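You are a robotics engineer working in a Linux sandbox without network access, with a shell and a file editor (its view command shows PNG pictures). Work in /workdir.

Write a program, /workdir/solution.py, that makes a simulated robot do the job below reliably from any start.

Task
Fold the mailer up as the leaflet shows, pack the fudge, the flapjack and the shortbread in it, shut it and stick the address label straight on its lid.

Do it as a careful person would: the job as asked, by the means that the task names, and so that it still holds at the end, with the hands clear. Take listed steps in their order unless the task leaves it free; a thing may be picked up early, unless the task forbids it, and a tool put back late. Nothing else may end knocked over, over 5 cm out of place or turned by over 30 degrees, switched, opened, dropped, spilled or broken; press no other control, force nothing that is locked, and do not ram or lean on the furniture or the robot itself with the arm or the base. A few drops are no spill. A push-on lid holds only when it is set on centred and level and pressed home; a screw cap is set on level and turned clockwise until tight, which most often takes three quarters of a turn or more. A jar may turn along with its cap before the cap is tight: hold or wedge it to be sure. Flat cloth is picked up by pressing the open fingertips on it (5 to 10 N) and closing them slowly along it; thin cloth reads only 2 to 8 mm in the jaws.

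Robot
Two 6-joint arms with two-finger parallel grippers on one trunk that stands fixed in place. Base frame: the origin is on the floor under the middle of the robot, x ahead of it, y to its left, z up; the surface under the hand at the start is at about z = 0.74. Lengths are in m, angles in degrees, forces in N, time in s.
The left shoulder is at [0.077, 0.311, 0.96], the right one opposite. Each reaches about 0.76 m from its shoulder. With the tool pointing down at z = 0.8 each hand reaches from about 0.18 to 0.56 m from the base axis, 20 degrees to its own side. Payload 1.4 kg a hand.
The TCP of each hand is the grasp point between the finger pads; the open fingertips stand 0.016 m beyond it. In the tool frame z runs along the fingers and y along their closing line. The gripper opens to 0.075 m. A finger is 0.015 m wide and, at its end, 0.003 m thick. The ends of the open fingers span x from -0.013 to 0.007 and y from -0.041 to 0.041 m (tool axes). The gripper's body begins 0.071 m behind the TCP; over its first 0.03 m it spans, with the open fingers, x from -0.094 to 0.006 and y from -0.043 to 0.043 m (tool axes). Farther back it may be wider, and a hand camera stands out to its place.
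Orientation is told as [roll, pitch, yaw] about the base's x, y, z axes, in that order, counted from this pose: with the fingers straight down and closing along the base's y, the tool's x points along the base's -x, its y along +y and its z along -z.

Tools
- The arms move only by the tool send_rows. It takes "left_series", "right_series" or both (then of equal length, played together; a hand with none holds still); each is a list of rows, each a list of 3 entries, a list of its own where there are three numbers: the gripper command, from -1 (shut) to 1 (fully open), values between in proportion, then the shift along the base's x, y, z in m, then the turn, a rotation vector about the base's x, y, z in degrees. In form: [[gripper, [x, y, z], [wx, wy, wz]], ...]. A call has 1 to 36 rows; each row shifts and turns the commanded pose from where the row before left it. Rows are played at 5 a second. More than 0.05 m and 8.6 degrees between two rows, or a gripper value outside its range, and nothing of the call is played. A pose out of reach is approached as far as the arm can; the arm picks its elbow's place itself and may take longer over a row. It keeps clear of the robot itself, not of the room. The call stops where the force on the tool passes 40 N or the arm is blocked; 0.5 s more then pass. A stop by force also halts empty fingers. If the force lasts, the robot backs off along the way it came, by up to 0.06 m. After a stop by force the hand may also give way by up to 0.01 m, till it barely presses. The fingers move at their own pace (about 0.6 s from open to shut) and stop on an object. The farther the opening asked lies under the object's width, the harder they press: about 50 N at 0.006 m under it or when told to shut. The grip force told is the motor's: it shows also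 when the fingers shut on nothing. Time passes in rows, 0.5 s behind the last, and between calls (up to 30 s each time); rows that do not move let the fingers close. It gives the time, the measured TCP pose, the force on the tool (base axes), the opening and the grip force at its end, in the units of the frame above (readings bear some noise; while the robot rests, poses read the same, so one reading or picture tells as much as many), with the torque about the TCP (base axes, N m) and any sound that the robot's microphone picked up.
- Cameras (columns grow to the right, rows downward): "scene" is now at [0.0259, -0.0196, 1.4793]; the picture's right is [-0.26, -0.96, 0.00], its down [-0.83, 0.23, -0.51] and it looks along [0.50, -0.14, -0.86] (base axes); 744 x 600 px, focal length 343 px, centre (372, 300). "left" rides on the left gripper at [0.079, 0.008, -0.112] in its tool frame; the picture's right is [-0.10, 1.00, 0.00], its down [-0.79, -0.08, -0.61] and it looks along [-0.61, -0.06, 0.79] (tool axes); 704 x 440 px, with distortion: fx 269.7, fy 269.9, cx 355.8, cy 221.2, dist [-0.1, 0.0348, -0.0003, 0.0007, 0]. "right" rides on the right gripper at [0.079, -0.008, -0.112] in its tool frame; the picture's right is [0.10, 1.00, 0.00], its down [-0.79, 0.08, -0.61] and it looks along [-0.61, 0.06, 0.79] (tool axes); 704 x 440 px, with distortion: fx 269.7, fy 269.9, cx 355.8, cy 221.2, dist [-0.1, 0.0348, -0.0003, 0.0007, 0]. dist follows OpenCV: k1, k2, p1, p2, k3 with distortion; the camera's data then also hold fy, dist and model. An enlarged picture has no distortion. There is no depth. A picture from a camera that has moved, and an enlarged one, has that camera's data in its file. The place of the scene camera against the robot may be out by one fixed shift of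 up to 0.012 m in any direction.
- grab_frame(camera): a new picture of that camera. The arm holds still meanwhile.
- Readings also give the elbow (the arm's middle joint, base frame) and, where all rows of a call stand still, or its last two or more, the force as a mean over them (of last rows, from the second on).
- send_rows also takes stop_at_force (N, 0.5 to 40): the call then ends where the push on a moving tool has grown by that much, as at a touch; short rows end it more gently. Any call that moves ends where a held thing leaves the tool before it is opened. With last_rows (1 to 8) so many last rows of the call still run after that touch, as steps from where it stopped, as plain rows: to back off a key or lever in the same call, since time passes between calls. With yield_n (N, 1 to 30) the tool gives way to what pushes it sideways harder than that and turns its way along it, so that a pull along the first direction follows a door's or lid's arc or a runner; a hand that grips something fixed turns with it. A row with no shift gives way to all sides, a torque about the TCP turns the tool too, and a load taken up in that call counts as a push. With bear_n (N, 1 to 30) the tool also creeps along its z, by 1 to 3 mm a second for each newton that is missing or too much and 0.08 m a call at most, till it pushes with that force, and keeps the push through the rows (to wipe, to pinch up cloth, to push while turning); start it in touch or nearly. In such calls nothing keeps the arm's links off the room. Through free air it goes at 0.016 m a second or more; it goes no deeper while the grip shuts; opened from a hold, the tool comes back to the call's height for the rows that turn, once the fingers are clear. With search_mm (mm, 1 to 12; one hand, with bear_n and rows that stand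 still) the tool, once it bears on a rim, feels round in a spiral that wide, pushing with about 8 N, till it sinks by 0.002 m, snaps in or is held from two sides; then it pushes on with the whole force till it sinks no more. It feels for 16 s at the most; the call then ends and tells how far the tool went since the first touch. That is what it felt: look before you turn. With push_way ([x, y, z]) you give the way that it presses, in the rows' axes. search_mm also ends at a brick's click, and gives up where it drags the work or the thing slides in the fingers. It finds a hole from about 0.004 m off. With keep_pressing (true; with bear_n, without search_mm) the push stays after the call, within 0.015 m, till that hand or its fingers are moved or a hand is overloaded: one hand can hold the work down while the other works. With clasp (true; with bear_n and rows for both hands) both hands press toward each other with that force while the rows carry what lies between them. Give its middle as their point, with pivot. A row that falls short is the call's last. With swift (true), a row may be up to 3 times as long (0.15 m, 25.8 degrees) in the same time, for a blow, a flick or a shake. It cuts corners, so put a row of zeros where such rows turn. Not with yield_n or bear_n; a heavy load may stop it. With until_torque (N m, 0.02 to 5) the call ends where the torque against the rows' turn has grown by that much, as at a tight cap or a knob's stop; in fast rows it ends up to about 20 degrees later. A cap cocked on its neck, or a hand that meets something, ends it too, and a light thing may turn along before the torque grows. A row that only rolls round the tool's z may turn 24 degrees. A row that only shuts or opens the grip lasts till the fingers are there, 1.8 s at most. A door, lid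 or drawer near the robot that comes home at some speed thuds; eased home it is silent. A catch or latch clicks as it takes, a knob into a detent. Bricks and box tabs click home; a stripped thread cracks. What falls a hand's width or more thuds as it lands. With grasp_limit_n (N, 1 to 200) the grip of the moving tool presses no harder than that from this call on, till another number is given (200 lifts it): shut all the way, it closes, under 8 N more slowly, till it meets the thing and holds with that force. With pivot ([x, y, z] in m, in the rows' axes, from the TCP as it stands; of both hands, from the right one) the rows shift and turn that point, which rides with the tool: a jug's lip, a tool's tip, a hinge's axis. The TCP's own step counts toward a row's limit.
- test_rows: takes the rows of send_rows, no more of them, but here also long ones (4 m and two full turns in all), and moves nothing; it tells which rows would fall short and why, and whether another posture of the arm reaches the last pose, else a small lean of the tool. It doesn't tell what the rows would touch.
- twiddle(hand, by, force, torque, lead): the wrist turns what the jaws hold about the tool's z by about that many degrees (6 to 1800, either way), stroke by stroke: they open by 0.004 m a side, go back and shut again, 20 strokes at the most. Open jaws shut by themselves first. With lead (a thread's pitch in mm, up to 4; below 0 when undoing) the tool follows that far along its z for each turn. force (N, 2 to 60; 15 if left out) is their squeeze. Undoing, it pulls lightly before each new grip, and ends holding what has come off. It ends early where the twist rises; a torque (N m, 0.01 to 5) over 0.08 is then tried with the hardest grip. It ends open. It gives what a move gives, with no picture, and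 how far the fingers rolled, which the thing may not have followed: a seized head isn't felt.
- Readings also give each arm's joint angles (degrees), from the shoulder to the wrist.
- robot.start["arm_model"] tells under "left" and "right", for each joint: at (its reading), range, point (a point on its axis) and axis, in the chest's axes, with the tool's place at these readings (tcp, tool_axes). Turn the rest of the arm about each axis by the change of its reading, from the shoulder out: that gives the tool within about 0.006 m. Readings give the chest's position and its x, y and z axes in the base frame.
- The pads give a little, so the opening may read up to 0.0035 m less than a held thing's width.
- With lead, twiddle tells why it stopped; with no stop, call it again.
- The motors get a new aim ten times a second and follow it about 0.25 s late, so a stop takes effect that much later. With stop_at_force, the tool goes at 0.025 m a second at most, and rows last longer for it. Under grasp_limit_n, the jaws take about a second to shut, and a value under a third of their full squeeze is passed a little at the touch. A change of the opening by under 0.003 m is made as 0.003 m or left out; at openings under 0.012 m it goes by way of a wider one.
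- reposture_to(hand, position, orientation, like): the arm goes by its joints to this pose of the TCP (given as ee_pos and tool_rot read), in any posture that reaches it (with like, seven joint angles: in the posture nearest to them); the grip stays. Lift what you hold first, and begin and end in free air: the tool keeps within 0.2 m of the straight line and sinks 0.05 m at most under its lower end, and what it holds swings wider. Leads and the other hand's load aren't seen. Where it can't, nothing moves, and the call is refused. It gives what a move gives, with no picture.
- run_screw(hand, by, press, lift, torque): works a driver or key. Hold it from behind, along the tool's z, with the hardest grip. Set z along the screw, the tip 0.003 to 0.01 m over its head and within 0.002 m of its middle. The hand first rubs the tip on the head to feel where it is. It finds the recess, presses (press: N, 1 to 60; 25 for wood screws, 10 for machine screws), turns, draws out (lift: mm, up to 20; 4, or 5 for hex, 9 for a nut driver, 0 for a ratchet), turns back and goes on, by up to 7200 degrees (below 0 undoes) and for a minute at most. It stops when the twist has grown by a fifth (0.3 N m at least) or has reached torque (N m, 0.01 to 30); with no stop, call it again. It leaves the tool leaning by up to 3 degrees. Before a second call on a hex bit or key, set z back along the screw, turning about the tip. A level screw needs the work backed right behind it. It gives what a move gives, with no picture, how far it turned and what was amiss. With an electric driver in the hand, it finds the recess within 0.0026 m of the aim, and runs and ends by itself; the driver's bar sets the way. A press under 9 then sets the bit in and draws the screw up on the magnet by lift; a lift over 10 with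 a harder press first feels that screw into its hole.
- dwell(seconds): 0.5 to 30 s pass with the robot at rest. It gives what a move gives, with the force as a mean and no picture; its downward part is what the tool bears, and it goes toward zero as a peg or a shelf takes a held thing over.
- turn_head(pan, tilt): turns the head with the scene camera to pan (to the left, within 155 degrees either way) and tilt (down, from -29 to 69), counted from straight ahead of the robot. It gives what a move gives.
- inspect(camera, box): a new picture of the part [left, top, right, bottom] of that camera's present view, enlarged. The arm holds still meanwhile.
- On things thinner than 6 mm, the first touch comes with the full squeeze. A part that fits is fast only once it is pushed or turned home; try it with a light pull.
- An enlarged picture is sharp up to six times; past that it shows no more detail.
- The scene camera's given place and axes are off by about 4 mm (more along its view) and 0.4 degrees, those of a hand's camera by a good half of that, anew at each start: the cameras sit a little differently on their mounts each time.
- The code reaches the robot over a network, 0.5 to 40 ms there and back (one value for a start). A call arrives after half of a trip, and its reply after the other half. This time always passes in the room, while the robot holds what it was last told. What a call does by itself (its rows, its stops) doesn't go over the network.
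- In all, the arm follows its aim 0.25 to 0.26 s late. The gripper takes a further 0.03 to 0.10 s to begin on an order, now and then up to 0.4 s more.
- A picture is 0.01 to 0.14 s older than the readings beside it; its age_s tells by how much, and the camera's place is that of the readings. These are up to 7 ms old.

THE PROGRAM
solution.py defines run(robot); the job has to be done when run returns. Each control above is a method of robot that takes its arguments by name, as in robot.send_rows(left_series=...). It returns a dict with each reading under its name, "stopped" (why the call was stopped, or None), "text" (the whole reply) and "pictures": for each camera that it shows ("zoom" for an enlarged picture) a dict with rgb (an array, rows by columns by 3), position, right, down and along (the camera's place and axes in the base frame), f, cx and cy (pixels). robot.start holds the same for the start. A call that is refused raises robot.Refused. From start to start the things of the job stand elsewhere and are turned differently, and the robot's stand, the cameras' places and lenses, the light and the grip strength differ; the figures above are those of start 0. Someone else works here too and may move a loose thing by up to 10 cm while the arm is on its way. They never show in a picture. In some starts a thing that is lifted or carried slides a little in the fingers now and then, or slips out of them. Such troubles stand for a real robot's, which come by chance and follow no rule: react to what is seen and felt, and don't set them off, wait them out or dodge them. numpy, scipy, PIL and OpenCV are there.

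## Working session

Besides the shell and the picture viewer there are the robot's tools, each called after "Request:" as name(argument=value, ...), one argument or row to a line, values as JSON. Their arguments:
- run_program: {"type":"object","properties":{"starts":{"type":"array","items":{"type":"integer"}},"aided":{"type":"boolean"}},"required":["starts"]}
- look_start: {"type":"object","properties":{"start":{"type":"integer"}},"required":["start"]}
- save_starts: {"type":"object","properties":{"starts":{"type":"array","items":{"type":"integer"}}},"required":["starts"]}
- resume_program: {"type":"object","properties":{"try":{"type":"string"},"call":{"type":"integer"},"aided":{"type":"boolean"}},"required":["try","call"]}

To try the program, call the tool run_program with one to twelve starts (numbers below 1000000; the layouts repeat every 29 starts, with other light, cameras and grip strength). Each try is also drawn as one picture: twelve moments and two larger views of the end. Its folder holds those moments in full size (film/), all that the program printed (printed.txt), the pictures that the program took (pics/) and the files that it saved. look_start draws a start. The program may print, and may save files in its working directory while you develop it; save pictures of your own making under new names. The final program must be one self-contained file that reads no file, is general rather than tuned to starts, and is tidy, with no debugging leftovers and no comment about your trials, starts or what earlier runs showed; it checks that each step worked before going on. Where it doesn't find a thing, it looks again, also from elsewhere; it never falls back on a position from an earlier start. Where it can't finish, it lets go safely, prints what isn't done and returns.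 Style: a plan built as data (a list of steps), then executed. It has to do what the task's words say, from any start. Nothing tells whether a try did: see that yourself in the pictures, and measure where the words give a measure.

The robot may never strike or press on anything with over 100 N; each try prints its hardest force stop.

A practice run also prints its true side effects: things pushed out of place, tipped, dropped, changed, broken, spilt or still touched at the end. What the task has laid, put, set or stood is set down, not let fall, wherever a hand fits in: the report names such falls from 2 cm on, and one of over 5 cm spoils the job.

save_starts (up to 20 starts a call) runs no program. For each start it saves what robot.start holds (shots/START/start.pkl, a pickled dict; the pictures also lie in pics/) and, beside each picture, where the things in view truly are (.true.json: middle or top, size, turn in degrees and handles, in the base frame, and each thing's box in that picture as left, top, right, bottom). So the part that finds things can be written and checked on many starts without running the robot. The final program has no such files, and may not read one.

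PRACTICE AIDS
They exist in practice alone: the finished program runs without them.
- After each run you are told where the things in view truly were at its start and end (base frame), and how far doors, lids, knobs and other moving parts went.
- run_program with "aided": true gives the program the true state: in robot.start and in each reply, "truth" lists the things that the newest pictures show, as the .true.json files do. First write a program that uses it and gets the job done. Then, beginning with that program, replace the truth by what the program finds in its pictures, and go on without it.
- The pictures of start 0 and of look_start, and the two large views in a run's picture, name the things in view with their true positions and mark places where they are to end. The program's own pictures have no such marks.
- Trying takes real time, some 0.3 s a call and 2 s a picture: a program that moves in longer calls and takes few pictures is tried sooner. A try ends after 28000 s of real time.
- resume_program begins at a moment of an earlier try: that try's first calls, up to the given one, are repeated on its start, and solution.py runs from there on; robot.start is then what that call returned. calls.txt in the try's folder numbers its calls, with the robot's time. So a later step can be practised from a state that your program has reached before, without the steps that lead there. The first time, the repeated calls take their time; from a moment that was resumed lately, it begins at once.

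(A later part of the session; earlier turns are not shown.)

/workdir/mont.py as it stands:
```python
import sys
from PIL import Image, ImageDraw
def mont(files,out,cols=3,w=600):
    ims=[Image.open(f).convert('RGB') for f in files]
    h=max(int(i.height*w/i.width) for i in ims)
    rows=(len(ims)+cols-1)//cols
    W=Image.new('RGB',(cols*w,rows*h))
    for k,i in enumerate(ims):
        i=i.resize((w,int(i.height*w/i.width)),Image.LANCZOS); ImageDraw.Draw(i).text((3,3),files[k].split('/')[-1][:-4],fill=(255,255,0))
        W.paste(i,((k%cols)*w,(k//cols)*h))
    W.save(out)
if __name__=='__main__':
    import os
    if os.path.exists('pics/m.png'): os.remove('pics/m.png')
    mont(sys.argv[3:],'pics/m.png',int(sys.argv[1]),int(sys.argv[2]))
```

```bash
cd /workdir && cat runs/122_start256/printed.txt; ./lz 122 1 220 | head -80; ls runs/122_start256/pics
```

```text
Trying to pack the fudge: the arm was stopped: stopped in row 7 (left hand): the force on the tool passed its limit at 42 N (the readings are from after the stop); the commanded pose is now the measured one.
The fudge has slipped out of the jaws.
Trying to pack the fudge: the fudge does not lie where the fingers fit beside it.
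The flapjack has slipped out of the jaws.
Trying to pack the flapjack: the flapjack does not lie where the fingers fit beside it.
Trying to make room between them: the fingers have not got between the sweets.
Trying to make room between them: the fingers have not got between the sweets.
Trying to make room between them: the fingers have not got between the sweets.
Trying to make room between them: the fingers have not got between the sweets.
Trying to make room between them: the fingers have not got between the sweets.
Trying to make room between them: the fingers have not got between the sweets.
 inside fudge 0.00
 find_sweet fudge (([235.8, 360.8, 756. ]), 86, 1.0)
 find_sweet fudge (([235.6, 360.7, 756. ]), 86, 0.7)
 find_sweet flapjack (([322.5, 358. , 756. ]), 89, 0.9)
 find_sweet shortbread None
225 410s hover_over_sweet:1352 l [0.7 0.6 1.9] F[0 0 1] w72.0/0 M(389 -47 0|-88) 
 find_sweet fudge (([232.4, 363. , 756. ]), 86, 2.0)
227 411s pick:1365 l [0.3 2. 1.9] F[0 1 6] w72.0/0 M(389 -47 0|-88) 
231 STOP stopped in row 7 (left hand): the force on the tool passed its limit a
231 416s pick:1367 l [0. 0. 0.] F[ 1 -1 4] w72.0/0 stops so far: 1, the hardest at 42 N M(389 -47 0|-88) 
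!! step 12 pack the fudge [('pack', 1402), ('pick', 1367), ('move', 1904), ('move', 1827), ('move', 666)] Trouble('the arm was stopped: stopped in row 7 (left hand): the force on the tool passed its limit at 42 N (the re
 fit (374.7 -54.2|-90.1) lid=-2 q0.72 
 inside fudge 0.00
 find_sweet fudge (([236.4, 361.5, 756. ]), 86, 1.0)
 find_sweet fudge (([235.5, 361. , 756. ]), 86, 0.7)
 find_sweet flapjack (([322.6, 358.2, 756. ]), 89, 0.8)
 find_sweet shortbread None
245 435s hover_over_sweet:1352 l [ 1.3 -2.4 0.7] F[0 0 2] w72.0/0 stops so far: 1, the hardest at 42 N M(389 -47 0|-88) 
 find_sweet fudge (([232.6, 362.9, 756. ]), 86, 2.0)
247 436s pick:1365 l [ 0.5 -1.6 -0.6] F[ 3 6 -2] w72.0/0 stops so far: 1, the hardest at 42 N M(389 -47 0|-88) 
250 440s pick:1367 l [-1. 1.1 11.5] F[ 5 -7 29] w72.0/0 stops so far: 1, the hardest at 42 N M(389 -47 0|-88) 
251 440s pick:1372 l [-1.1 1.2 1.2] F[ 1 -2 3] w72.0/0 stops so far: 1, the hardest at 42 N M(389 -47 0|-88) 
252 443s pick:1373 l [ 0.4 1.6 -0.1] F[0 0 1] w47.8/14 stops so far: 1, the hardest at 42 N M(389 -47 0|-88) 
253 444s pick:1376 l [ 0.6 0.3 -1. ] F[-1 3 -4] w47.8/14 stops so far: 1, the hardest at 42 N M(389 -47 0|-88) 
254 447s pack:1405 l [-1.8 -2. -1.8] F[-2 -3 0] w47.8/14 stops so far: 1, the hardest at 42 N M(389 -47 0|-88) 
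 fit (374.7 -54.3|-90.0) lid=-2 q0.73 
256 450s pack:1411 l [2.1 0.3 4.8] F[-7 -6 3] w61.9/0 stops so far: 1, the hardest at 42 N M(389 -47 0|-88) fud(4 -11 10|-1) 
257 455s pack:1411 l [0.4 0.7 1.8] F[0 0 0] w0.0/14 stops so far: 1, the hardest at 42 N M(389 -47 0|-88) fud(4 -11 10|-1) 
258 458s leave_box:1460 l [1.6 2. 1.4] F[6 6 0] w0.0/14 stops so far: 1, the hardest at 42 N M(389 -47 0|-88) fud(4 -11 10|-1) 
 fit (374.8 -54.4|-90.0) lid=-2 q0.72 
 find_sweet fudge None
!! step 12 pack the fudge [('pack', 1413), ('take_up', 1433)] Trouble('the fudge does not lie where the fingers fit beside it')
 fit (374.8 -54.4|-90.0) lid=-2 q0.72 
 inside fudge 0.44
== saved 12 at call 266 465s M(389 -47 0|-88) fud(4 -11 10|-1) 
 inside flapjack 0.00
 find_sweet flapjack (([322.5, 358.6, 756. ]), 89, 1.2)
 find_sweet flapjack (([322.7, 358.2, 756. ]), 89, 1.1)
 find_sweet fudge None
 find_sweet shortbread (([409.9, 355.9, 756. ]), 92, 0.9)
272 471s hover_over_sweet:1352 l [ 0.2 -0.1 0.5] F[-2 -4 1] w72.2/0 stops so far: 1, the hardest at 42 N M(389 -47 0|-88) fud(4 -11 10|-1) 
 find_sweet flapjack None
 find_sweet flapjack (([322.6, 358.5, 756. ]), 89, 1.2)
 find_sweet flapjack (([322.5, 358.1, 756. ]), 88, 1.1)
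 find_sweet fudge None
 find_sweet shortbread (([409.8, 355.8, 756. ]), 92, 0.9)
278 481s hover_over_sweet:1352 l [ 0.7 -1.1 0.2] F[ 0 2 -2] w71.8/0 stops so far: 1, the hardest at 42 N M(389 -47 0|-88) fud(4 -11 10|-1) 
 find_sweet flapjack None
280 482s pick:1365 l [0.2 2.2 2.2] F[ 2 -1 4] w71.8/0 stops so far: 1, the hardest at 42 N M(389 -47 0|-88) fud(4 -11 10|-1) 
284 487s pick:1367 l [-0.8 0.7 13.2] F[ 2 -4 15] w71.8/1 stops so far: 1, the hardest at 42 N M(389 -47 0|-88) fud(4 -11 10|-1) 
285 488s pick:1372 l [-1.1 -3.4 -1.1] F[ 1 0 -1] w71.8/0 stops so far: 1, the hardest at 42 N M(389 -47 0|-88) fud(4 -11 10|-1) 
286 491s pick:1373 l [-1.9 0.6 -0.6] F[0 1 0] w47.6/15 stops so far: 1, the hardest at 42 N M(389 -47 0|-88) fud(4 -11 10|-1) 
287 491s pick:1376 l [-3. -2.6 -3.2] F[ 1 6 -5] w47.6/15 stops so far: 1, the hardest at 42 N M(389 -47 0|-88) fud(4 -11 10|-1) 
288 494s pack:1405 l [-3.3 0.9 -0.2] F[1 1 0] w47.6/14 stops so far: 1, the hardest at 42 N M(389 -47 0|-88) fud(4 -11 10|-1) 
 fit (374.8 -54.5|-90.0) lid=-2 q0.73 
290 497s pack:1411 l [-0.3 4.2 4.4] F[-7 -7 2] w61.6/0 stops so far: 1, the hardest at 42 N M(389 -47 0|-88) fud(4 -11 10|-1) fla(-32 -8 21|-1 t29) 
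291 502s pack:1411 l [-2.1 4.4 2. ] F[ 0 -1 1] w0.0/4 stops so far: 1, the hardest at 42 N M(389 -47 0|-88) fud(4 -11 10|-1) fla(-44 -7 10|-1) 
292 504s leave_box:1460 l [-2.1 2.2 0.3] F[4 6 1] w0.0/4 stops so far: 1, the hardest at 42 N M(389 -47 0|-88) fud(4 -11 10|-1) fla(-44 -7 10|-1) 
 fit (374.8 -54.5|-90.0) lid=-2 q0.71 
 find_sweet flapjack None
!! step 13 pack the flapjack [('pack', 1413), ('take_up', 1433)] Trouble('the flapjack does not lie where the fingers fit beside it')
 fit (374.8 -54.4|-90.0) lid=-2 q0.72 
 inside flapjack 0.38
== saved 13 at call 300 512s M(389 -47 0|-88) fud(4 -11 10|-1) fla(-44 -7 10|-1) 
301 517s enter_box:1455 l [1.3 0.6 4.3] F[ 1 -1 2] w0.0/4 stops so far: 1, the hardest at 42 N M(389 -47 0|-88) fud(4 -11 10|-1) fla(-44 -7 10|-1) 
303 519s spread:1445 l [ 4.2 4.8 16.9] F[ 2 -1 8] w0.0/4 stops so far: 1, the hardest at 42 N M(394 -51 0|-88) fud(4 -11 10|-1) fla(-44 -8 10|-1) 
!! step 14 make room between them [('spread', 1447)] Trouble('the fingers have not got between the sweets')
 fit (379.5 -58.3|-89.8) lid=-2 q0.72 
310 532s enter_box:1455 l [0.8 0.2 3.3] F[ 0 -1 2] w0.0/42 stops so far: 1, the hardest at 42 N M(394 -51 0|-88) fud(4 -11 10|-1) fla(-44 -8 10|-1) 
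313 535s spread:1445 l [ 2.1 2.3 16.8] F[-4 -3 7] w0.0/42 stops so far: 1, the hardest at 42 N M(396 -52 0|-88) fud(5 -10 10|0) fla(-44 -7 10|0) 
!! step 14 make room between them [('spread', 1447)] Trouble('the fingers have not got between the sweets')
 fit (381.9 -59.8|-89.7) lid=-2 q0.70 
320 548s enter_box:1455 l [1.7 0.4 3.9] F[0 0 1] w0.0/41 stops so far: 1, the hardest at 42 N M(396 -52 0|-88) fud(5 -10 10|0) fla(-44 -7 10|0) 
322 550s spread:1445 l [ 5.2 4.5 17.1] F[-1 -2 6] w0.0/42 stops so far: 1, the hardest at 42 N M(401 -56 0|-88) fud(5 -10 10|0) fla(-44 -8 10|0) 
!! step 14 make room between them [('spread', 1447)] Trouble('the fingers have not got between the sweets')
 fit (386.4 -63.6|-89.5) lid=-2 q0.71 
329 563s enter_box:1455 l [ 1.5 -1.7 5.2] F[-3 -3 2] w0.0/36 stops so far: 1, the hardest at 42 N M(401 -56 0|-88) fud(4 -10 10|0) fla(-44 -8 10|0) 
331 565s spread:1445 l [ 6. 6.3 17. ] F[-1 -2 7] w0.0/37 stops so far: 1, the hardest at 42 N M(405 -59 0|-87) fud(4 -10 10|-1) fla(-44 -8 10|-1) 
!! step 14 make room between them [('spread', 1447)] Trouble('the fingers have not got between the sweets')
 fit (390.3 -67.2|-89.1) lid=-2 q0.70 
259_zoom.json
259_zoom.png
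261_zoom.json
261_zoom.png
262_scene.json
262_scene.png
263_zoom.json
263_zoom.png
264_zoom.json
264_zoom.png
266_left.json
266_left.png
280_zoom.json
280_zoom.png
282_zoom.json
282_zoom.png
283_scene.json
283_scene.png
284_zoom.json
284_zoom.png
285_zoom.json
285_zoom.png
287_left.json
287_left.png
296_zoom.json
296_zoom.png
302_zoom.json
302_zoom.png
303_zoom.json
303_zoom.png
306_zoom.json
306_zoom.png
308_zoom.json
308_zoom.png
310_zoom.json
310_zoom.png
311_scene.json
311_scene.png
312_zoom.json
312_zoom.png
313_zoom.json
313_zoom.png
315_left.json
315_left.png
317_scene.json
317_scene.png
318_zoom.json
318_zoom.png
319_zoom.json
319_zoom.png
321_left.json
321_left.png
331_zoom.json
331_zoom.png
337_zoom.json
337_zoom.png
338_zoom.json
338_zoom.png
341_zoom.json
341_zoom.png
343_zoom.json
343_zoom.png
352_zoom.json
352_zoom.png
363_zoom.json
363_zoom.png
372_zoom.json
372_zoom.png
382_zoom.json
382_zoom.png
391_zoom.json
391_zoom.png
403_zoom.json
403_zoom.png
```

```bash
cd /workdir && sed -n 395,620p src/d_job.py
```

```text
        shut, clicks = astride(18, 9, 0, 0)._replace(width=0), self.clicks
        for grip in (13, 13, 16, 10, 13, 16):
            self.insist(hand, -Z, 4, 6, False)
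            self.move({hand: [astride(16, 20, 6, 3), shut], OTHER[hand]: [self.carry(OTHER[hand])]}, step=6, rest=4, grasp_limit_n=200)
            if self.arm[hand].width < 7:
                raise Trouble('the side wall is not in the jaws')
            if self.arm[hand].width < 11:
                self.move({hand: [shut]}, rest=3, grasp_limit_n=grip)
                for force in (10, 18, 24, 30):
                    if self.clicks < clicks + 2 and self.now(hand).point[2] > 8 and self.arm[hand].squeeze < grip + 12:
                        self.move({hand: [shut._replace(force=-force * Z)]}, rest=2)
                self.move({hand: [shut.moved((self.now(hand).point - shut.point) * Z, force=-3 * Z)]}, rest=1)
            if self.clicks > clicks:
                return
            self.move({hand: [astride(16, 26, 6, 3)]}, rest=2, grasp_limit_n=200)
        raise Trouble('the tabs have not clicked into their slots')

    def seat_side(self, hand):
        """Presses a side wall home by its ridge."""
        s = SIDE[hand]
        ridge = Aim(V(s * 93, -12, 71), spin(Y, s * 10) @ axes(-Z, s * X), 40)
        self.move({hand: [ridge.moved(V(s * 10, -10, 28)), ridge.moved(12 * Z)]})
        self.move({hand: [ridge._replace(force=-force * Z) for force in (0, 7, 14, 20)]}, step=8, rest=3)
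        self.move({hand: [ridge, ridge.moved(V(s * 10, -10, 40))]})
        self.park(hand)
        if self.clicks < 2 * len(self.rolled):
            raise Trouble('one tab has not clicked into its slot')

    # ------------------------------------------------------------ packing
    def bring_to_packing(self):
        """Draws the mailer to where the left hand reaches into it, and where the lid's wing leaves that hand room at the sweets."""
        self.hold_front('left')
        self.slide('left', x=380, y=self.lane(380, -50), yaw=-90)
        self.free_front()
        self.look(back=2, lid=8, flap=5)

    def astride_sweet(self, sweet):
        """An aim astride a sweet that leans along it, as it must to fit in the mailer later; None if it is out of reach."""
        way = sweet.way * np.sign(sweet.way[1])
        for lean in (0, 4, -4, 8, -8):
            for end in (1, -1):
                R = spin(way, -lean) @ axes(-Z * cos(30) - end * way * sin(30), end * way)
                aim = self.frame.into(Aim(sweet.middle, R, 72, SOLE))
                if self.ease('left', [aim.moved(-20 * Z), aim.moved(75 * Z)]) > 1.5:
                    return aim

    def draw_near(self, sweet):
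        """Hooks a sweet that lies too far off and draws it toward the robot."""
        out = unit(cross(sweet.way, Z) * np.sign(sweet.way[1]))
        hook = self.frame.into(Aim(sweet.middle + 38 * out, axes(out * sin(42) - Z * cos(42), -out), 0, TIP + 7 * X))
        by = -80 * out @ self.frame.R
        self.move({'left': [hook.moved(by + 90 * Z), hook.moved(30 * Z)]})
        self.settle('left')
        self.move({'left': [hook, hook.moved(by), hook.moved(by * .85 + 25 * Z), hook.moved(by + 110 * Z)]}, step=12)

    def gaps_beside(self, name, sweet):
        """The room that the other sweets leave at the two long sides of this one, each toward that side."""
        view = self.zoom(sweet.middle, 150)
        others = [find_sweet(view, other, sweet.middle, 150, TABLE + BOARD) for other in TINTS if other != name]
        blocks = [Block(other.middle, other.way, SWEET) for other in others if other]
        sides = cross(sweet.way, Z), cross(Z, sweet.way)
        edge = sweet.middle * V(1, 1, 0) + np.outer((-12, 12), sweet.way)
        return sorted(((clearance(edge + SWEET[1] / 2 * side, blocks), side @ self.frame.R) for side in sides), key=lambda gap: gap[0])

    def turn_away(self, grip, side):
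        """Pushes a sweet by one corner, so that it turns away from another that lies too close on that side."""
        along = cross(side, Z) * np.sign(cross(side, Z) @ grip.R[:, 2])
        start = grip.moved(19 * side - 62 * along, width=0)
        self.move({'left': [start.moved(60 * Z), start.moved(25 * Z)]}, rest=2)
        self.settle('left')
        self.move({'left': [start, start.moved(36 * along)]}, step=8, rest=1)
        self.move({'left': [start.moved(25 * along), start.moved(25 * along + 70 * Z)]})

    def hover_over_sweet(self, name):
        """Brings the left hand over a sweet. Gives an aim astride it at which the fingers miss the other sweets."""
        hand, earlier = 'left', None
        for _ in range(5):
            expected = self.locate_sweet(name)
            grip, ((gap, side), (other_gap, _)) = self.astride_sweet(expected), self.gaps_beside(name, expected)
            if not grip:
                self.draw_near(expected)
            elif gap < 7:
                self.turn_away(grip, side)
            else:
                self.move({hand: [grip.moved(90 * Z), grip.moved(34 * Z - 30 * grip.R[:, 2])]}, rest=1)
                sweet = find_sweet(self.hand_view(hand), name, expected.middle, 170, TABLE + BOARD) or earlier
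                earlier = expected          # where glare hides it from the hand, two like finds of the scene camera will do
                grip = sweet and norm(sweet.middle - expected.middle) < 15 and abs(sweet.way @ expected.way) > cos(10) and self.astride_sweet(sweet)
                if grip:
                    near, far = (min((room - 3) / 2, 12) for room in (gap, other_gap))
                    return grip.moved((near - far) / 2 * side, width=SWEET[1] + near + far)
            self.stand_aside(hand)
        raise Trouble(f'the hand has not got over the {name}')

    def pick(self, name, grip):
        """Takes a sweet by its long sides. Gives how high above its foot the fingers hold it."""
        hand = 'left'
        self.move({hand: [grip.moved(22 * Z)]})
        self.settle(hand)
        self.move({hand: [grip, grip.moved(-22 * Z)]}, step=10, rest=1)
        floor = self.now(hand).point[2]
        if floor > BOARD + 9:
            raise Trouble(f'the fingers have not got past the {name}')
        grip = grip.moved((floor + 5 - grip.point[2]) * Z)
        self.move({hand: [grip.moved(4 * Z), grip]})
        self.move({hand: [grip._replace(width=0)]}, rest=3, grasp_limit_n=12)
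        height = self.now(hand).point[2] - floor
        self.check_held(name)
        self.move({hand: [grip.moved((CARRY - grip.point[2]) * Z, width=0)]})
        self.check_held(name)
        return height

    def holds_sweet(self):
        arm = self.arm['left']
        return not arm.aim.width and abs(arm.width - SWEET[1]) < 7 and arm.squeeze > 3

    def check_held(self, name):
        if self.holds_sweet() and self.arm['left'].squeeze < 9:
            self.move({'left': [self.aim('left')]}, rest=2, grasp_limit_n=13)
        if not self.holds_sweet() or self.arm['left'].squeeze < 9:
            raise Trouble(f'the {name} is not firmly in the jaws')

    def packed(self, name):
        return share_inside(self.zoom(self.frame.origin, 190), name, self.frame) > .3

    def pack(self, name, x):
        """Lays a sweet in the mailer, that far from its middle. The last one goes between the others, which the fingers cannot pass."""
        hand = 'left'
        self.stand_aside(hand)
        if self.packed(name):
            return
        if norm(V(self.box['x'] - 380, self.box['y'] - self.lane(380, -50))) > 30 or abs(self.box['yaw'] + 90) > 12:
            self.bring_to_packing()
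            self.stand_aside(hand)
        height = self.pick(name, self.hover_over_sweet(name))
        inside = Aim(V(x, 3, CARD + height if x else CARD + SWEET[2] - 2), axes(V(0, sin(30), -cos(30)), -Y), 0, SOLE)
        beside = max((inside._replace(point=V(-225, y, CARRY)) for y in range(-20, 70, 10)), key=lambda aim: min(self.ease(hand, [aim]), 8))
        self.move({hand: [beside]})
        self.check_held(name)
        self.look(lid=8)
        low, high, over = (inside._replace(point=point) for point in (V(-195, 0, CARRY + 12), V(-160, -8, 94), V(x, -5, 98)))
        if self.ease(hand, [low, over, inside]) < 0:
            raise Trouble('the mailer has been moved out of reach')
        self.move({hand: [low, high, over, over, inside.moved(25 * Z)]}, step=45)
        if not self.holds_sweet():
            self.take_up(name, inside._replace(width=60 if x else 54))
        self.settle(hand)
        self.move({hand: [inside.moved(-2 * Z)]}, step=10, rest=1)
        self.move({hand: [inside._replace(width=55)]}, rest=2)
        self.move({hand: [inside.moved(25 * Z, width=55)]}, step=12)
        self.leave_box()
        if not self.packed(name):
            raise Trouble(f'the {name} is not in the mailer')

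    def take_up(self, name, place):
        """Takes up a sweet that has slipped into the mailer, and holds it over the place where it is to be laid."""
        print(f'The {name} has slipped out of the jaws.')
        self.leave_box()
        self.stand_aside('left')
        self.look(lid=8)
        sweet = find_sweet(self.zoom(self.frame.origin, 150), name, self.frame.origin, 110, TABLE + CARD)
        if sweet:
            (x, y, z), way = (sweet.middle - self.frame.origin) @ self.frame.R, sweet.way @ self.frame.R
            turn = atan(way[1], way[0]) % 180 - 90
        if not sweet or abs(x) > 48 or abs(turn) > 25:
            raise Trouble(f'the {name} does not lie where the fingers fit beside it')
        grip = place._replace(point=V(x, np.clip(y, 0, 12), z), R=spin(Z, turn) @ place.R)
        self.enter_box(grip)
        self.pick(name, grip)
        self.move({'left': [place.moved(25 * Z, width=0)]})

    def spread(self):
        """Parts the first two sweets with the opening jaws."""
        hand = 'left'
        inside = Aim(V(0, 13, CARD + 3), axes(V(0, sin(38), -cos(38)), -Y), 0, TIP + 7 * X)
        self.enter_box(inside)
        self.settle(hand)
        self.move({hand: [inside]}, step=10, rest=1, grasp_limit_n=200)
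        if self.now(hand).point[2] > CARD + 12:
            raise Trouble('the fingers have not got between the sweets')
        self.move({hand: [inside._replace(width=width) for width in (12, 22, 32, 40, 46)]}, rest=1)
        if self.arm[hand].width < 41:
            raise Trouble('the sweets do not part')
        self.move({hand: [inside.moved(25 * Z, width=42)]}, step=12)
        self.leave_box()

    def enter_box(self, aim):
        self.move({'left': [aim._replace(point=V(-150, -27, 116)), aim.moved(V(0, -20, 100)), aim.moved(28 * Z)]}, rest=1)

    def leave_box(self):
        now = self.aim('left')
        above = now.moved(V(0, -15, 105 - now.point[2]))
        self.move({'left': [above, above.moved(V(-170, -20, 20))]})

    # ------------------------------------------------------------ shutting
    def bring_to_hands(self):
        self.hold_front('left')
        self.slide('left', x=450, y=self.lane(450, -25), yaw=-90)
        self.free_front()

    def fold_flap(self, hand='right'):
        """Takes the tuck flap by its faces and tips it past square, bearing down on the lid so that the mailer stays put."""
        self.look(lid=8, flap=5)
        s, upright = SIDE[hand], 90 - self.box['back']

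        def hold(angle, lid=0, width=0, force=0):
            grip = Aim(V(s * 22, FLAP + 44, CARD / 2), axes(V(-s * sin(33), -cos(33), 0), s * X), width)
            return self.on('flap', grip, lid=upright + lid, flap=angle)._replace(force=-force * Z)

        astride = hold(16, self.box['lid'] - upright, 50).moved(12 * Y)
        self.move({hand: [astride.moved(V(s * 70, -50, 70)), astride.moved(-45 * astride.R[:, 2])]})
        self.settle(hand)
        self.move({hand: [astride, astride.moved(-6 * Y, width=28), hold(12, 4)]}, step=12, rest=2, grasp_limit_n=200)
        self.check_card('the tuck flap', hand)
        self.move({hand: [hold(35, 0, 0, 3), hold(60, -3, 0, 5), hold(80, -6, 0, 5), hold(98, -10, 0, 5)]}, turn=5, rest=1)
        self.wait(6)
        self.move({hand: [hold(78, -4, 0, 3), hold(56), hold(56, 0, 24), hold(56, 0, 24)]})
        free = self.aim(hand)
        self.move({hand: [free.moved(-35 * free.R[:, 2]), free.moved(V(s * 120, -40, 50))]})
        self.box['lid'] = upright + 2
        self.park()
        self.look([dict(flap=flap) for flap in (53., 10.)], lid=8, flap=12)
        if self.box['flap'] < 30:
            raise Trouble('the tuck flap has sprung back')

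    def wing_grip(self, hand, angle, lid=0, width=0):
```

```bash
cd /workdir && sed -n 1,327p src/b_vis.py | grep -n "def \|^class " ; sed -n '/^def find_sweet/,/^def share_inside/p;/^def share_inside/,/^def [a-z_]*(.*$/p' src/b_vis.py | head -120; sed -n '/def locate_sweet/,/^$/p' src/*.py; sed -n '/^PLAN/,$p' src/d_job.py
```

```text
7:def mirrored(half):
11:def blank_panels():
40:def panel_masks():
50:def edge_samples(step=7.0):
75:def place_panels(box):
87:def first_hit(Rs, ts, eye, rays):
98:class View:
101:    def __init__(self, pic):
112:    def project(self, points, shift=np.zeros(6)):
121:    def move(self, shift):
124:    def inside(self, uv, margin=4):
127:    def sample(self, image, uv):
132:def visible_edges(view, box):
154:def edge_evidence(view, uv, normal, kind, reach):
161:    def mean(profile, a, b):
164:    def soft(x):
186:def fit(view, box, slack, widths=(10, 6, 3, 1.5, 1.2)):
191:    def state(x):
195:    def places(x, index, local):
225:def ranked(view, boxes, slack, widths):
230:def search_blank(view, step=4):
254:class Plan:
257:    def __init__(self, view, centre, radius, height, step=1.5):
266:    def over_wood(self, mix):
270:    def blocks(self, mask, size):
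289:def find_sweet(view, name, centre, radius, floor):
295:def share_inside(view, name, frame):
302:def label_cells(plan):
309:def find_label(view, centre, radius, height):
316:def hanging_label(view, tip, R, droop):
def find_sweet(view, name, centre, radius, floor):
    plan, (mix, contrast) = Plan(view, centre, radius, floor + SWEET[2]), TINTS[name]
    tint = plan.over_wood(mix) * (plan.logs.max(-1) > np.log(50))
    return next((found for level in (1, .7, 1.4) for found in plan.blocks(tint > level * contrast, SWEET)), None)


def share_inside(view, name, frame):
def share_inside(view, name, frame):
    """How much of that sweet's top shows inside the mailer."""
    plan, (mix, contrast) = Plan(view, frame.origin, 190, TABLE + CARD + SWEET[2]), TINTS[name]
    inside = (abs((plan.places - frame.origin) @ frame.R)[..., :2] < (92, 62)).all(-1)
    return (inside & (plan.over_wood(mix) > contrast) & (plan.logs.max(-1) > np.log(35))).sum() * plan.step ** 2 / SWEET[0] / SWEET[1]


def label_cells(plan):
    def locate_sweet(self, name):
        return self.search(name, 'left', lambda view, centre, radius: find_sweet(view, name, centre, radius, TABLE + BOARD), V(440, 270), 360)

PLAN = (
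    ('find the mailer and the things round it', Job.survey),
    ('raise the front wall', Job.raise_front),
    ('draw the mailer near', Job.draw_in),
    ('raise the back wall', Job.fold_back),
    ('crease the back wall', Job.set_back),
    ('turn in the left ears', Job.fold_ears, 'left'),
    ('roll in the left wall', Job.roll_side, 'left'),
    ('press the left wall home', Job.seat_side, 'left'),
    ('turn in the right ears', Job.fold_ears, 'right'),
    ('roll in the right wall', Job.roll_side, 'right'),
    ('press the right wall home', Job.seat_side, 'right'),
    ('set the mailer ready for packing', Job.bring_to_packing),
    ('pack the fudge', Job.pack, 'fudge', 35),
    ('pack the flapjack', Job.pack, 'flapjack', -35),
    ('make room between them', Job.spread),
    ('pack the shortbread', Job.pack, 'shortbread', 0),
    ('bring the mailer between the hands', Job.bring_to_hands),
    ('fold the tuck flap', Job.fold_flap),
    ('tuck in the wings', Job.tuck_wings),
    ('tuck in the flap and shut the lid', Job.tuck_flap),
    ('stick the label on', Job.stick_label),
    ('rub the label down', Job.rub_label),
)
TRIES = 6


def attempt(job, what, step, *details):
    """Carries out a step; after trouble the hands let go and it is begun anew."""
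    for _ in range(TRIES):
        try:
            step(job, *details)
            return True
        except (Trouble, job.robot.Refused) as trouble:
            print(f'Trying to {what}: {trouble}.')
            job.recover()
    return False


def run(robot):
    job = Job(robot)
    for k, step in enumerate(PLAN):
        if not attempt(job, *step):
            print('Not done:', '; '.join(what for what, *_ in PLAN[k:]))
            return
    print('The mailer is folded, packed, shut and labelled.')
```

```bash
cd /workdir && python3 mont.py 3 520 runs/122_start256/pics/30{2,3,6}_zoom.png runs/122_start256/pics/3{37,38,41}_zoom.png
```

```text
(no output)
```

View /workdir/pics/m.png

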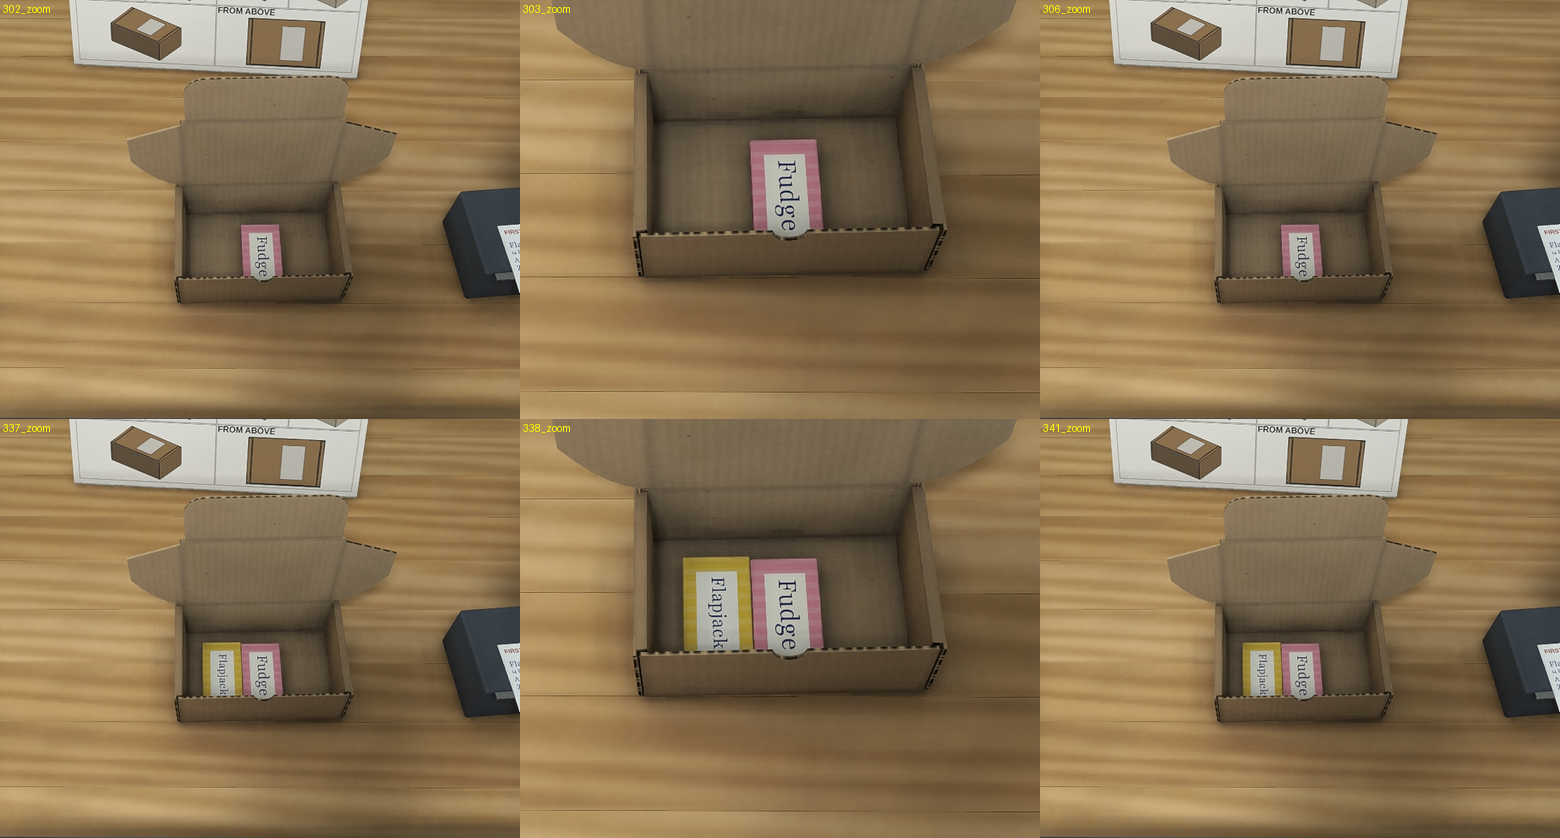

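```bash
cd /workdir && sed -n 250,302p src/b_vis.py; sed -n 1,60p src/a_arm.py; cat src/dev.py | sed -n 1,110p; cat mk
```

```text
TINTS = {'fudge': (V(1, -2, 1), .23), 'flapjack': (V(-.7, 1.7, -1), .19), 'shortbread': (V(-1, .7, .3), .37)}
Found = namedtuple('Found', 'middle way misfit')


class Plan:
    """Part of a picture as seen from straight above, at one height."""

    def __init__(self, view, centre, radius, height, step=1.5):
        steps = np.arange(-radius, radius, step)
        self.view, self.step = view, step
        self.places = np.stack(np.meshgrid(centre[0] + steps, centre[1] + steps, [height], indexing='ij'), -1)[:, :, 0]
        uv = view.project(self.places)
        self.seen = view.inside(uv, 1) & ((self.places - view.eye) @ view.R[2] > 20)
        self.logs = np.log(cv2.GaussianBlur(view.sample(np.float32(view.rgb), uv), (0, 0), 1) + 6)
        self.wood = self.seen & (self.logs @ V(1, 0, -1) > .3)

    def over_wood(self, mix):
        """By how much each cell exceeds the table's wood in that mix of log red, green and blue."""
        return (self.logs - (np.median(self.logs[self.wood], 0) if self.wood.any() else 0)) @ mix

    def blocks(self, mask, size):
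        """The patches of the mask that are outlined like a block of that size with its top at this height; the best first."""
        mask = cv2.morphologyEx(cv2.morphologyEx(np.uint8(mask & self.seen), cv2.MORPH_OPEN, np.ones((2, 2))), cv2.MORPH_CLOSE, np.ones((5, 5)))
        directions = np.array([(cos(a), sin(a)) for a in range(0, 360, 10)])
        A, yaws = np.c_[directions, np.ones(len(directions))], np.arange(0, 180, .5)
        reaches = np.array([abs(directions @ spin(Z, yaw)[:2, :2]) @ size[:2] / 2 for yaw in yaws]).T
        top, eye, found = self.places[0, 0, 2], self.view.eye, []
        for outline in cv2.findContours(mask, cv2.RETR_EXTERNAL, cv2.CHAIN_APPROX_NONE)[0]:
            if .55 < cv2.contourArea(cv2.convexHull(outline)) * self.step ** 2 / size[0] / size[1] < 2.5:
                points = self.places[outline[:, 0, 1], outline[:, 0, 0], :2]
                foot = (eye[:2] - points.mean(0)) * size[2] / (eye[2] - top + size[2])
                rest = ((points @ directions.T).max(0) - np.maximum(directions @ foot, 0))[:, None] - reaches
                x = np.linalg.lstsq(A, rest, rcond=None)[0]
                misfit = np.hypot(np.std(rest - A @ x, 0), (x[2] + 1) / 2)
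                k = misfit.argmin()
                found.append(Found(V(x[0, k], x[1, k], top - size[2] / 2), V(cos(yaws[k]), sin(yaws[k]), 0), misfit[k]))
        return sorted((each for each in found if each.misfit < 3.5), key=lambda each: each.misfit)


def find_sweet(view, name, centre, radius, floor):
    plan, (mix, contrast) = Plan(view, centre, radius, floor + SWEET[2]), TINTS[name]
    tint = plan.over_wood(mix) * (plan.logs.max(-1) > np.log(50))
    return next((found for level in (1, .7, 1.4) for found in plan.blocks(tint > level * contrast, SWEET)), None)


def share_inside(view, name, frame):
    """How much of that sweet's top shows inside the mailer."""
    plan, (mix, contrast) = Plan(view, frame.origin, 190, TABLE + CARD + SWEET[2]), TINTS[name]
    inside = (abs((plan.places - frame.origin) @ frame.R)[..., :2] < (92, 62)).all(-1)
    return (inside & (plan.over_wood(mix) > contrast) & (plan.logs.max(-1) > np.log(35))).sum() * plan.step ** 2 / SWEET[0] / SWEET[1]


def label_cells(plan):
"""Folds a roll-end mailer, packs three sweets in it, shuts it and labels it.

Lengths are in mm, angles in degrees, forces in N. The mailer's own frame has its origin under the
middle of its base, X to the right, Y toward the lid and Z up.
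"""
import copy
import re
from collections import namedtuple
from contextlib import suppress

import cv2
import numpy as np
from scipy.spatial.transform import Rotation

X, Y, Z = np.eye(3)
SIDE = {'left': -1, 'right': 1}
OTHER = {'left': 'right', 'right': 'left'}


class Trouble(Exception):
    """A step did not work."""


def V(*values):
    return np.array(values, float)


def sin(degrees):
    return np.sin(np.radians(degrees))


def cos(degrees):
    return np.cos(np.radians(degrees))


def atan(y, x):
    return np.degrees(np.arctan2(y, x))


def norm(v):
    return float(np.linalg.norm(v))


def unit(v):
    return np.asarray(v, float) / norm(v)


def cross(a, b):
    return V(a[1] * b[2] - a[2] * b[1], a[2] * b[0] - a[0] * b[2], a[0] * b[1] - a[1] * b[0])


def spin(axis, degrees):
    k = np.array([[0, -axis[2], axis[1]], [axis[2], 0, -axis[0]], [-axis[1], axis[0], 0]])
    return np.eye(3) + sin(degrees) * k + (1 - cos(degrees)) * k @ k


def Rw(vector):
    return Rotation.from_rotvec(vector, degrees=True).as_matrix()


import json, pickle, base64, traceback, time
np.set_printoptions(precision=1, suppress=True, linewidth=220)
LOG = open('log.txt', 'a')
def log(*a): print(*a, file=LOG, flush=True)
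TN={'front':'front wall','back':'back wall','lid':'lid','flap':'tuck flap'}
for S_,s_ in(('R','right'),('L','left')):
    for a_,b_ in(('fear','front ear'),('bear','back ear'),('wing','lid wing'),('outer','outer wall'),('top','wall top'),('inner','inner wall')): TN[a_+S_]=s_+' '+b_
TR={'mailer '+v:k for k,v in TN.items()}
class Spy:
    def __init__(s, robot, n=0): s.r, s.n, s.start, s.Refused, s.T, s.last, s.said = robot, n, robot.start, robot.Refused, {}, None, ''
    def __getattr__(s, name):
        def call(**k):
            r = s.last = getattr(s.r, name)(**k); s.n += 1
            s.seen = r.get('truth') or []
            for x in s.seen: s.T[x['name']] = x
            if 'clock' in r: s.clock = r['clock']
            if 'click' in r.get('text','') or 'thud' in r.get('text',''): log(s.n,'  SOUND',[l for l in r['text'].split('\n') if 'click' in l or 'thud' in l],[k for k in r if 'ound' in k or 'hear' in k])
            if r.get('stopped'): log(s.n, '  STOP', r['stopped'][:70])
            return r
        return call
    def truth(s):
        o = []
        for x in s.seen:
            if x['name'] == 'mailer': o.append('M(%d %d %d|%g t%g)' % (*(np.array(x['centre']) * 1e3 - [0, 0, 741]).round(), x['yaw'], x['tilt']))
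            elif x['name'] in TINTS and 'mailer' in s.T:
                m = s.T['mailer']; v = (np.array(x['centre']) - m['centre']) * 1e3 @ spin(Z, m['yaw'])
                if norm(v) < 150: o.append('%s(%.0f %.0f %.0f|%.0f t%g)' % (x['name'][:3], *v, (x['yaw'] - m['yaw']) % 180 - 90, x.get('tilt', 0)))
            elif x['name'] == 'address label': o.append('LAB(%d %d %d|%g t%g)' % (*(np.array(x['centre']) * 1e3).round(), x['yaw'], x['tilt']) + str(x.get('foot_top_z')))
            elif 'now' in x and abs(x['now']) > 1.5: o.append('%s=%.0f' % (TR.get(x['name'], x['name']), x['now']))
        d = {x['name']: x for x in s.seen}
        if 'mailer back wall' not in d and 'mailer lid' in d and 'mailer' in d and abs(d['mailer lid']['now']) < 8:
            m = d['mailer']; v = (np.array(d['mailer lid']['centre']) - m['centre']) * 1e3
            o.append('back~%.0f' % atan(v[2], v @ spin(Z, m['yaw']) @ Y - BACK))
        return ' '.join(o)
def brief(b): return '(%.1f %.1f|%.1f) ' % (b['x'], b['y'], b['yaw']) + ' '.join('%s=%.0f' % (k, b[k]) for k in FLAT if abs(b[k]) > 1.5)
_fit = fit
def fit(view, box, slack, *a, **k):
    r = _fit(view, box, slack, *a, **k)
    if 'ex' not in slack and slack.get('yaw') != 8 and not QUIET: log('   fit', brief(r[0]), 'q%.2f' % r[2], ' '.join('%s~%.1f' % kv for kv in r[3].items() if kv[1] > 1.5))
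    return r
class Dev(Job):
    quiet = False
    def move(s, paths, *a, **k):
        import sys
        f = sys._getframe(1); f = f.f_back if f.f_code.co_name == 'move' else f; s.robot.r.tag = tag = '%s:%d' % (f.f_code.co_name, f.f_lineno)
        try: return Job.move(s, paths, *a, **k)
        finally:
            r = s.robot.last; M = s.frame.R if s.box else np.eye(3)
            extra = [l[:160] for l in r['text'].split('\n') if l and not l.startswith(('left_', 'right_', 'chest', 'head', 'stopped', 'clock', 'left joints', 'right joints'))]
            o = []
            for h in paths:
                a = s.arm[h]; m = -a.miss()
                o.append(f"{h[0]} {m[:3] @ M}{m[3:] @ M} F{(a.force @ M).round().astype(int)} w{a.width:.1f}/{r[h + '_grasp_force']:.0f}")
                if LAG: o.append('lag%s' % np.round(arm_shape(h, *a.told)[0] - arm_shape(h, *a.read)[0], 2).tolist() + str(arm_shape(h, *a.read)[0].round().astype(int)))
            if tag.split(':')[0] not in ('park', 'calibrate') or extra or LAG: log(s.robot.n, '%.0fs' % r['clock'], tag, *o, *extra, s.robot.truth())
            if f.f_code.co_name in PEEK and s.box:
                cam = PEEK[f.f_code.co_name]
                if cam == 'scene': Job.zoom(s, s.frame.origin + s.frame.R @ V(0, 20, 40), 200)
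                else: s.robot.grab_frame(camera=cam if cam in SIDE else list(paths)[0])
    def zoom(s, *a):
        v = Job.zoom(s, *a); log(s.robot.n, '  zoom', s.robot.truth()); return v
    def packed(s, name):
        v = share_inside(s.zoom(s.frame.origin, 190), name, s.frame); log('   inside', name, '%.2f' % v); return v > .3
    def label_in_jaws(s):
        r = Job.label_in_jaws(s); log('   in jaws', V(*r)); return r
    def wait(s, t): Job.wait(s, t); log(s.robot.n, 'wait', t, s.robot.truth())
    def calibrate(s):
        Job.calibrate(s)
        log('cal', *[(a.offsets, a.mount) for a in s.arm.values()], s.scene_shift, brief(s.box))
    def save(s, name):
        d = {k: v for k, v in s.__dict__.items() if k not in ('robot', 'arm', 'overview')}
        d['arm'] = {h: dict(a.__dict__, aim=tuple(a.aim)) for h, a in s.arm.items()}
        d['grips'] = {h: (p, tuple(a)) for h, (p, a) in s.grips.items()}
        d['blocks'] = [tuple(b) for b in s.blocks]
        d['overview'] = {k: v for k, v in s.overview.items() if k != 'rgb'}
        pickle.dump((s.robot.n, d), open('state_%s.pkl' % name, 'wb')); log('== saved', name, 'at call', s.robot.n, '%.0fs' % s.robot.clock, s.robot.truth())
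    def load(s, blob):
        s.robot.n, d = pickle.loads(base64.b64decode(blob))
        for h, a in d.pop('arm').items(): s.arm[h].__dict__.update(a, aim=Aim(*a['aim']))
        s.rolled = [h for h in SIDE if d['box']['outer' + 'LR'[SIDE[h] > 0]] > 80]
        s.__dict__.update(d); s.blocks = [Block(*b) for b in s.blocks]; s.box = dict(FLAT, **s.box); s.grips = {h: (p, Aim(*a)) for h, (p, a) in s.grips.items()}; s.overview['rgb'] = np.zeros((600, 744, 3), np.uint8)
LAG = QUIET = False
PEEK = {}
LAST = 99
for _n in ('find_sweet', 'find_label'):
    def _w(f, n):
        def g(*a):
            r = f(*a); log('   ', n, a[1] if n == 'find_sweet' else '', r and (r.middle, round(float(atan(r.way[1], r.way[0]))), round(float(r.misfit), 1))); return r
        return g
    globals()[_n] = _w(globals()[_n], _n)
def steps(g, first):
    for k, (what, step, *details) in enumerate(PLAN):
        if not first <= k <= LAST: continue
        def spied(job, *d):
            try: step(job, *d)
            except Exception as e: log('!! step', k, what, [(f.name, f.lineno) for f in traceback.extract_tb(e.__traceback__)][1:], repr(e)[:200]); raise
        if not attempt(g, what, spied, *details): return log('GAVE UP at', k)
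        g.save('%02d' % k)
def run(robot):
    g = DEV(Spy(robot))
    try:
        if STATE: g.load(STATE)
        main(g)
    except Exception:
        import sys; e = sys.exc_info(); log('EXC', [(f.name, f.lineno) for f in traceback.extract_tb(e[2])], repr(e[1])); print(repr(e[1]))
def main(g): steps(g, FIRST)
DEV = Dev
def _b(s):
    r = Job.bracketed(s); log('   bracketed %.0f %.0f' % r, 'ff', s.aim('right').force); return r
Dev.bracketed = _b
#!/usr/bin/env python3
"""mk [RUN STATE]: builds the development solution.py, optionally from a saved state"""
import os,sys,glob,base64,pickle
st=None
if len(sys.argv)>2:
    d=glob.glob(f'/workdir/runs/{sys.argv[1]}*/state_{sys.argv[2]}.pkl')[0]; b=open(d,'rb').read(); st=base64.b64encode(b).decode(); print('resume',d.split('/')[3],pickle.loads(b)[0])
open('/workdir/solution.py','w').write(''.join(open('/workdir/'+f).read() for f in('src/a_arm.py','src/b_vis.py','src/c_rig.py','src/d_job.py','src/dev.py',os.environ.get('E','e.py')))+'\nSTATE=%r\nFIRST=%d\n'%(st,int(sys.argv[3]) if len(sys.argv)>3 else int(sys.argv[2])+1 if st and sys.argv[2].isdigit() else 0))
```

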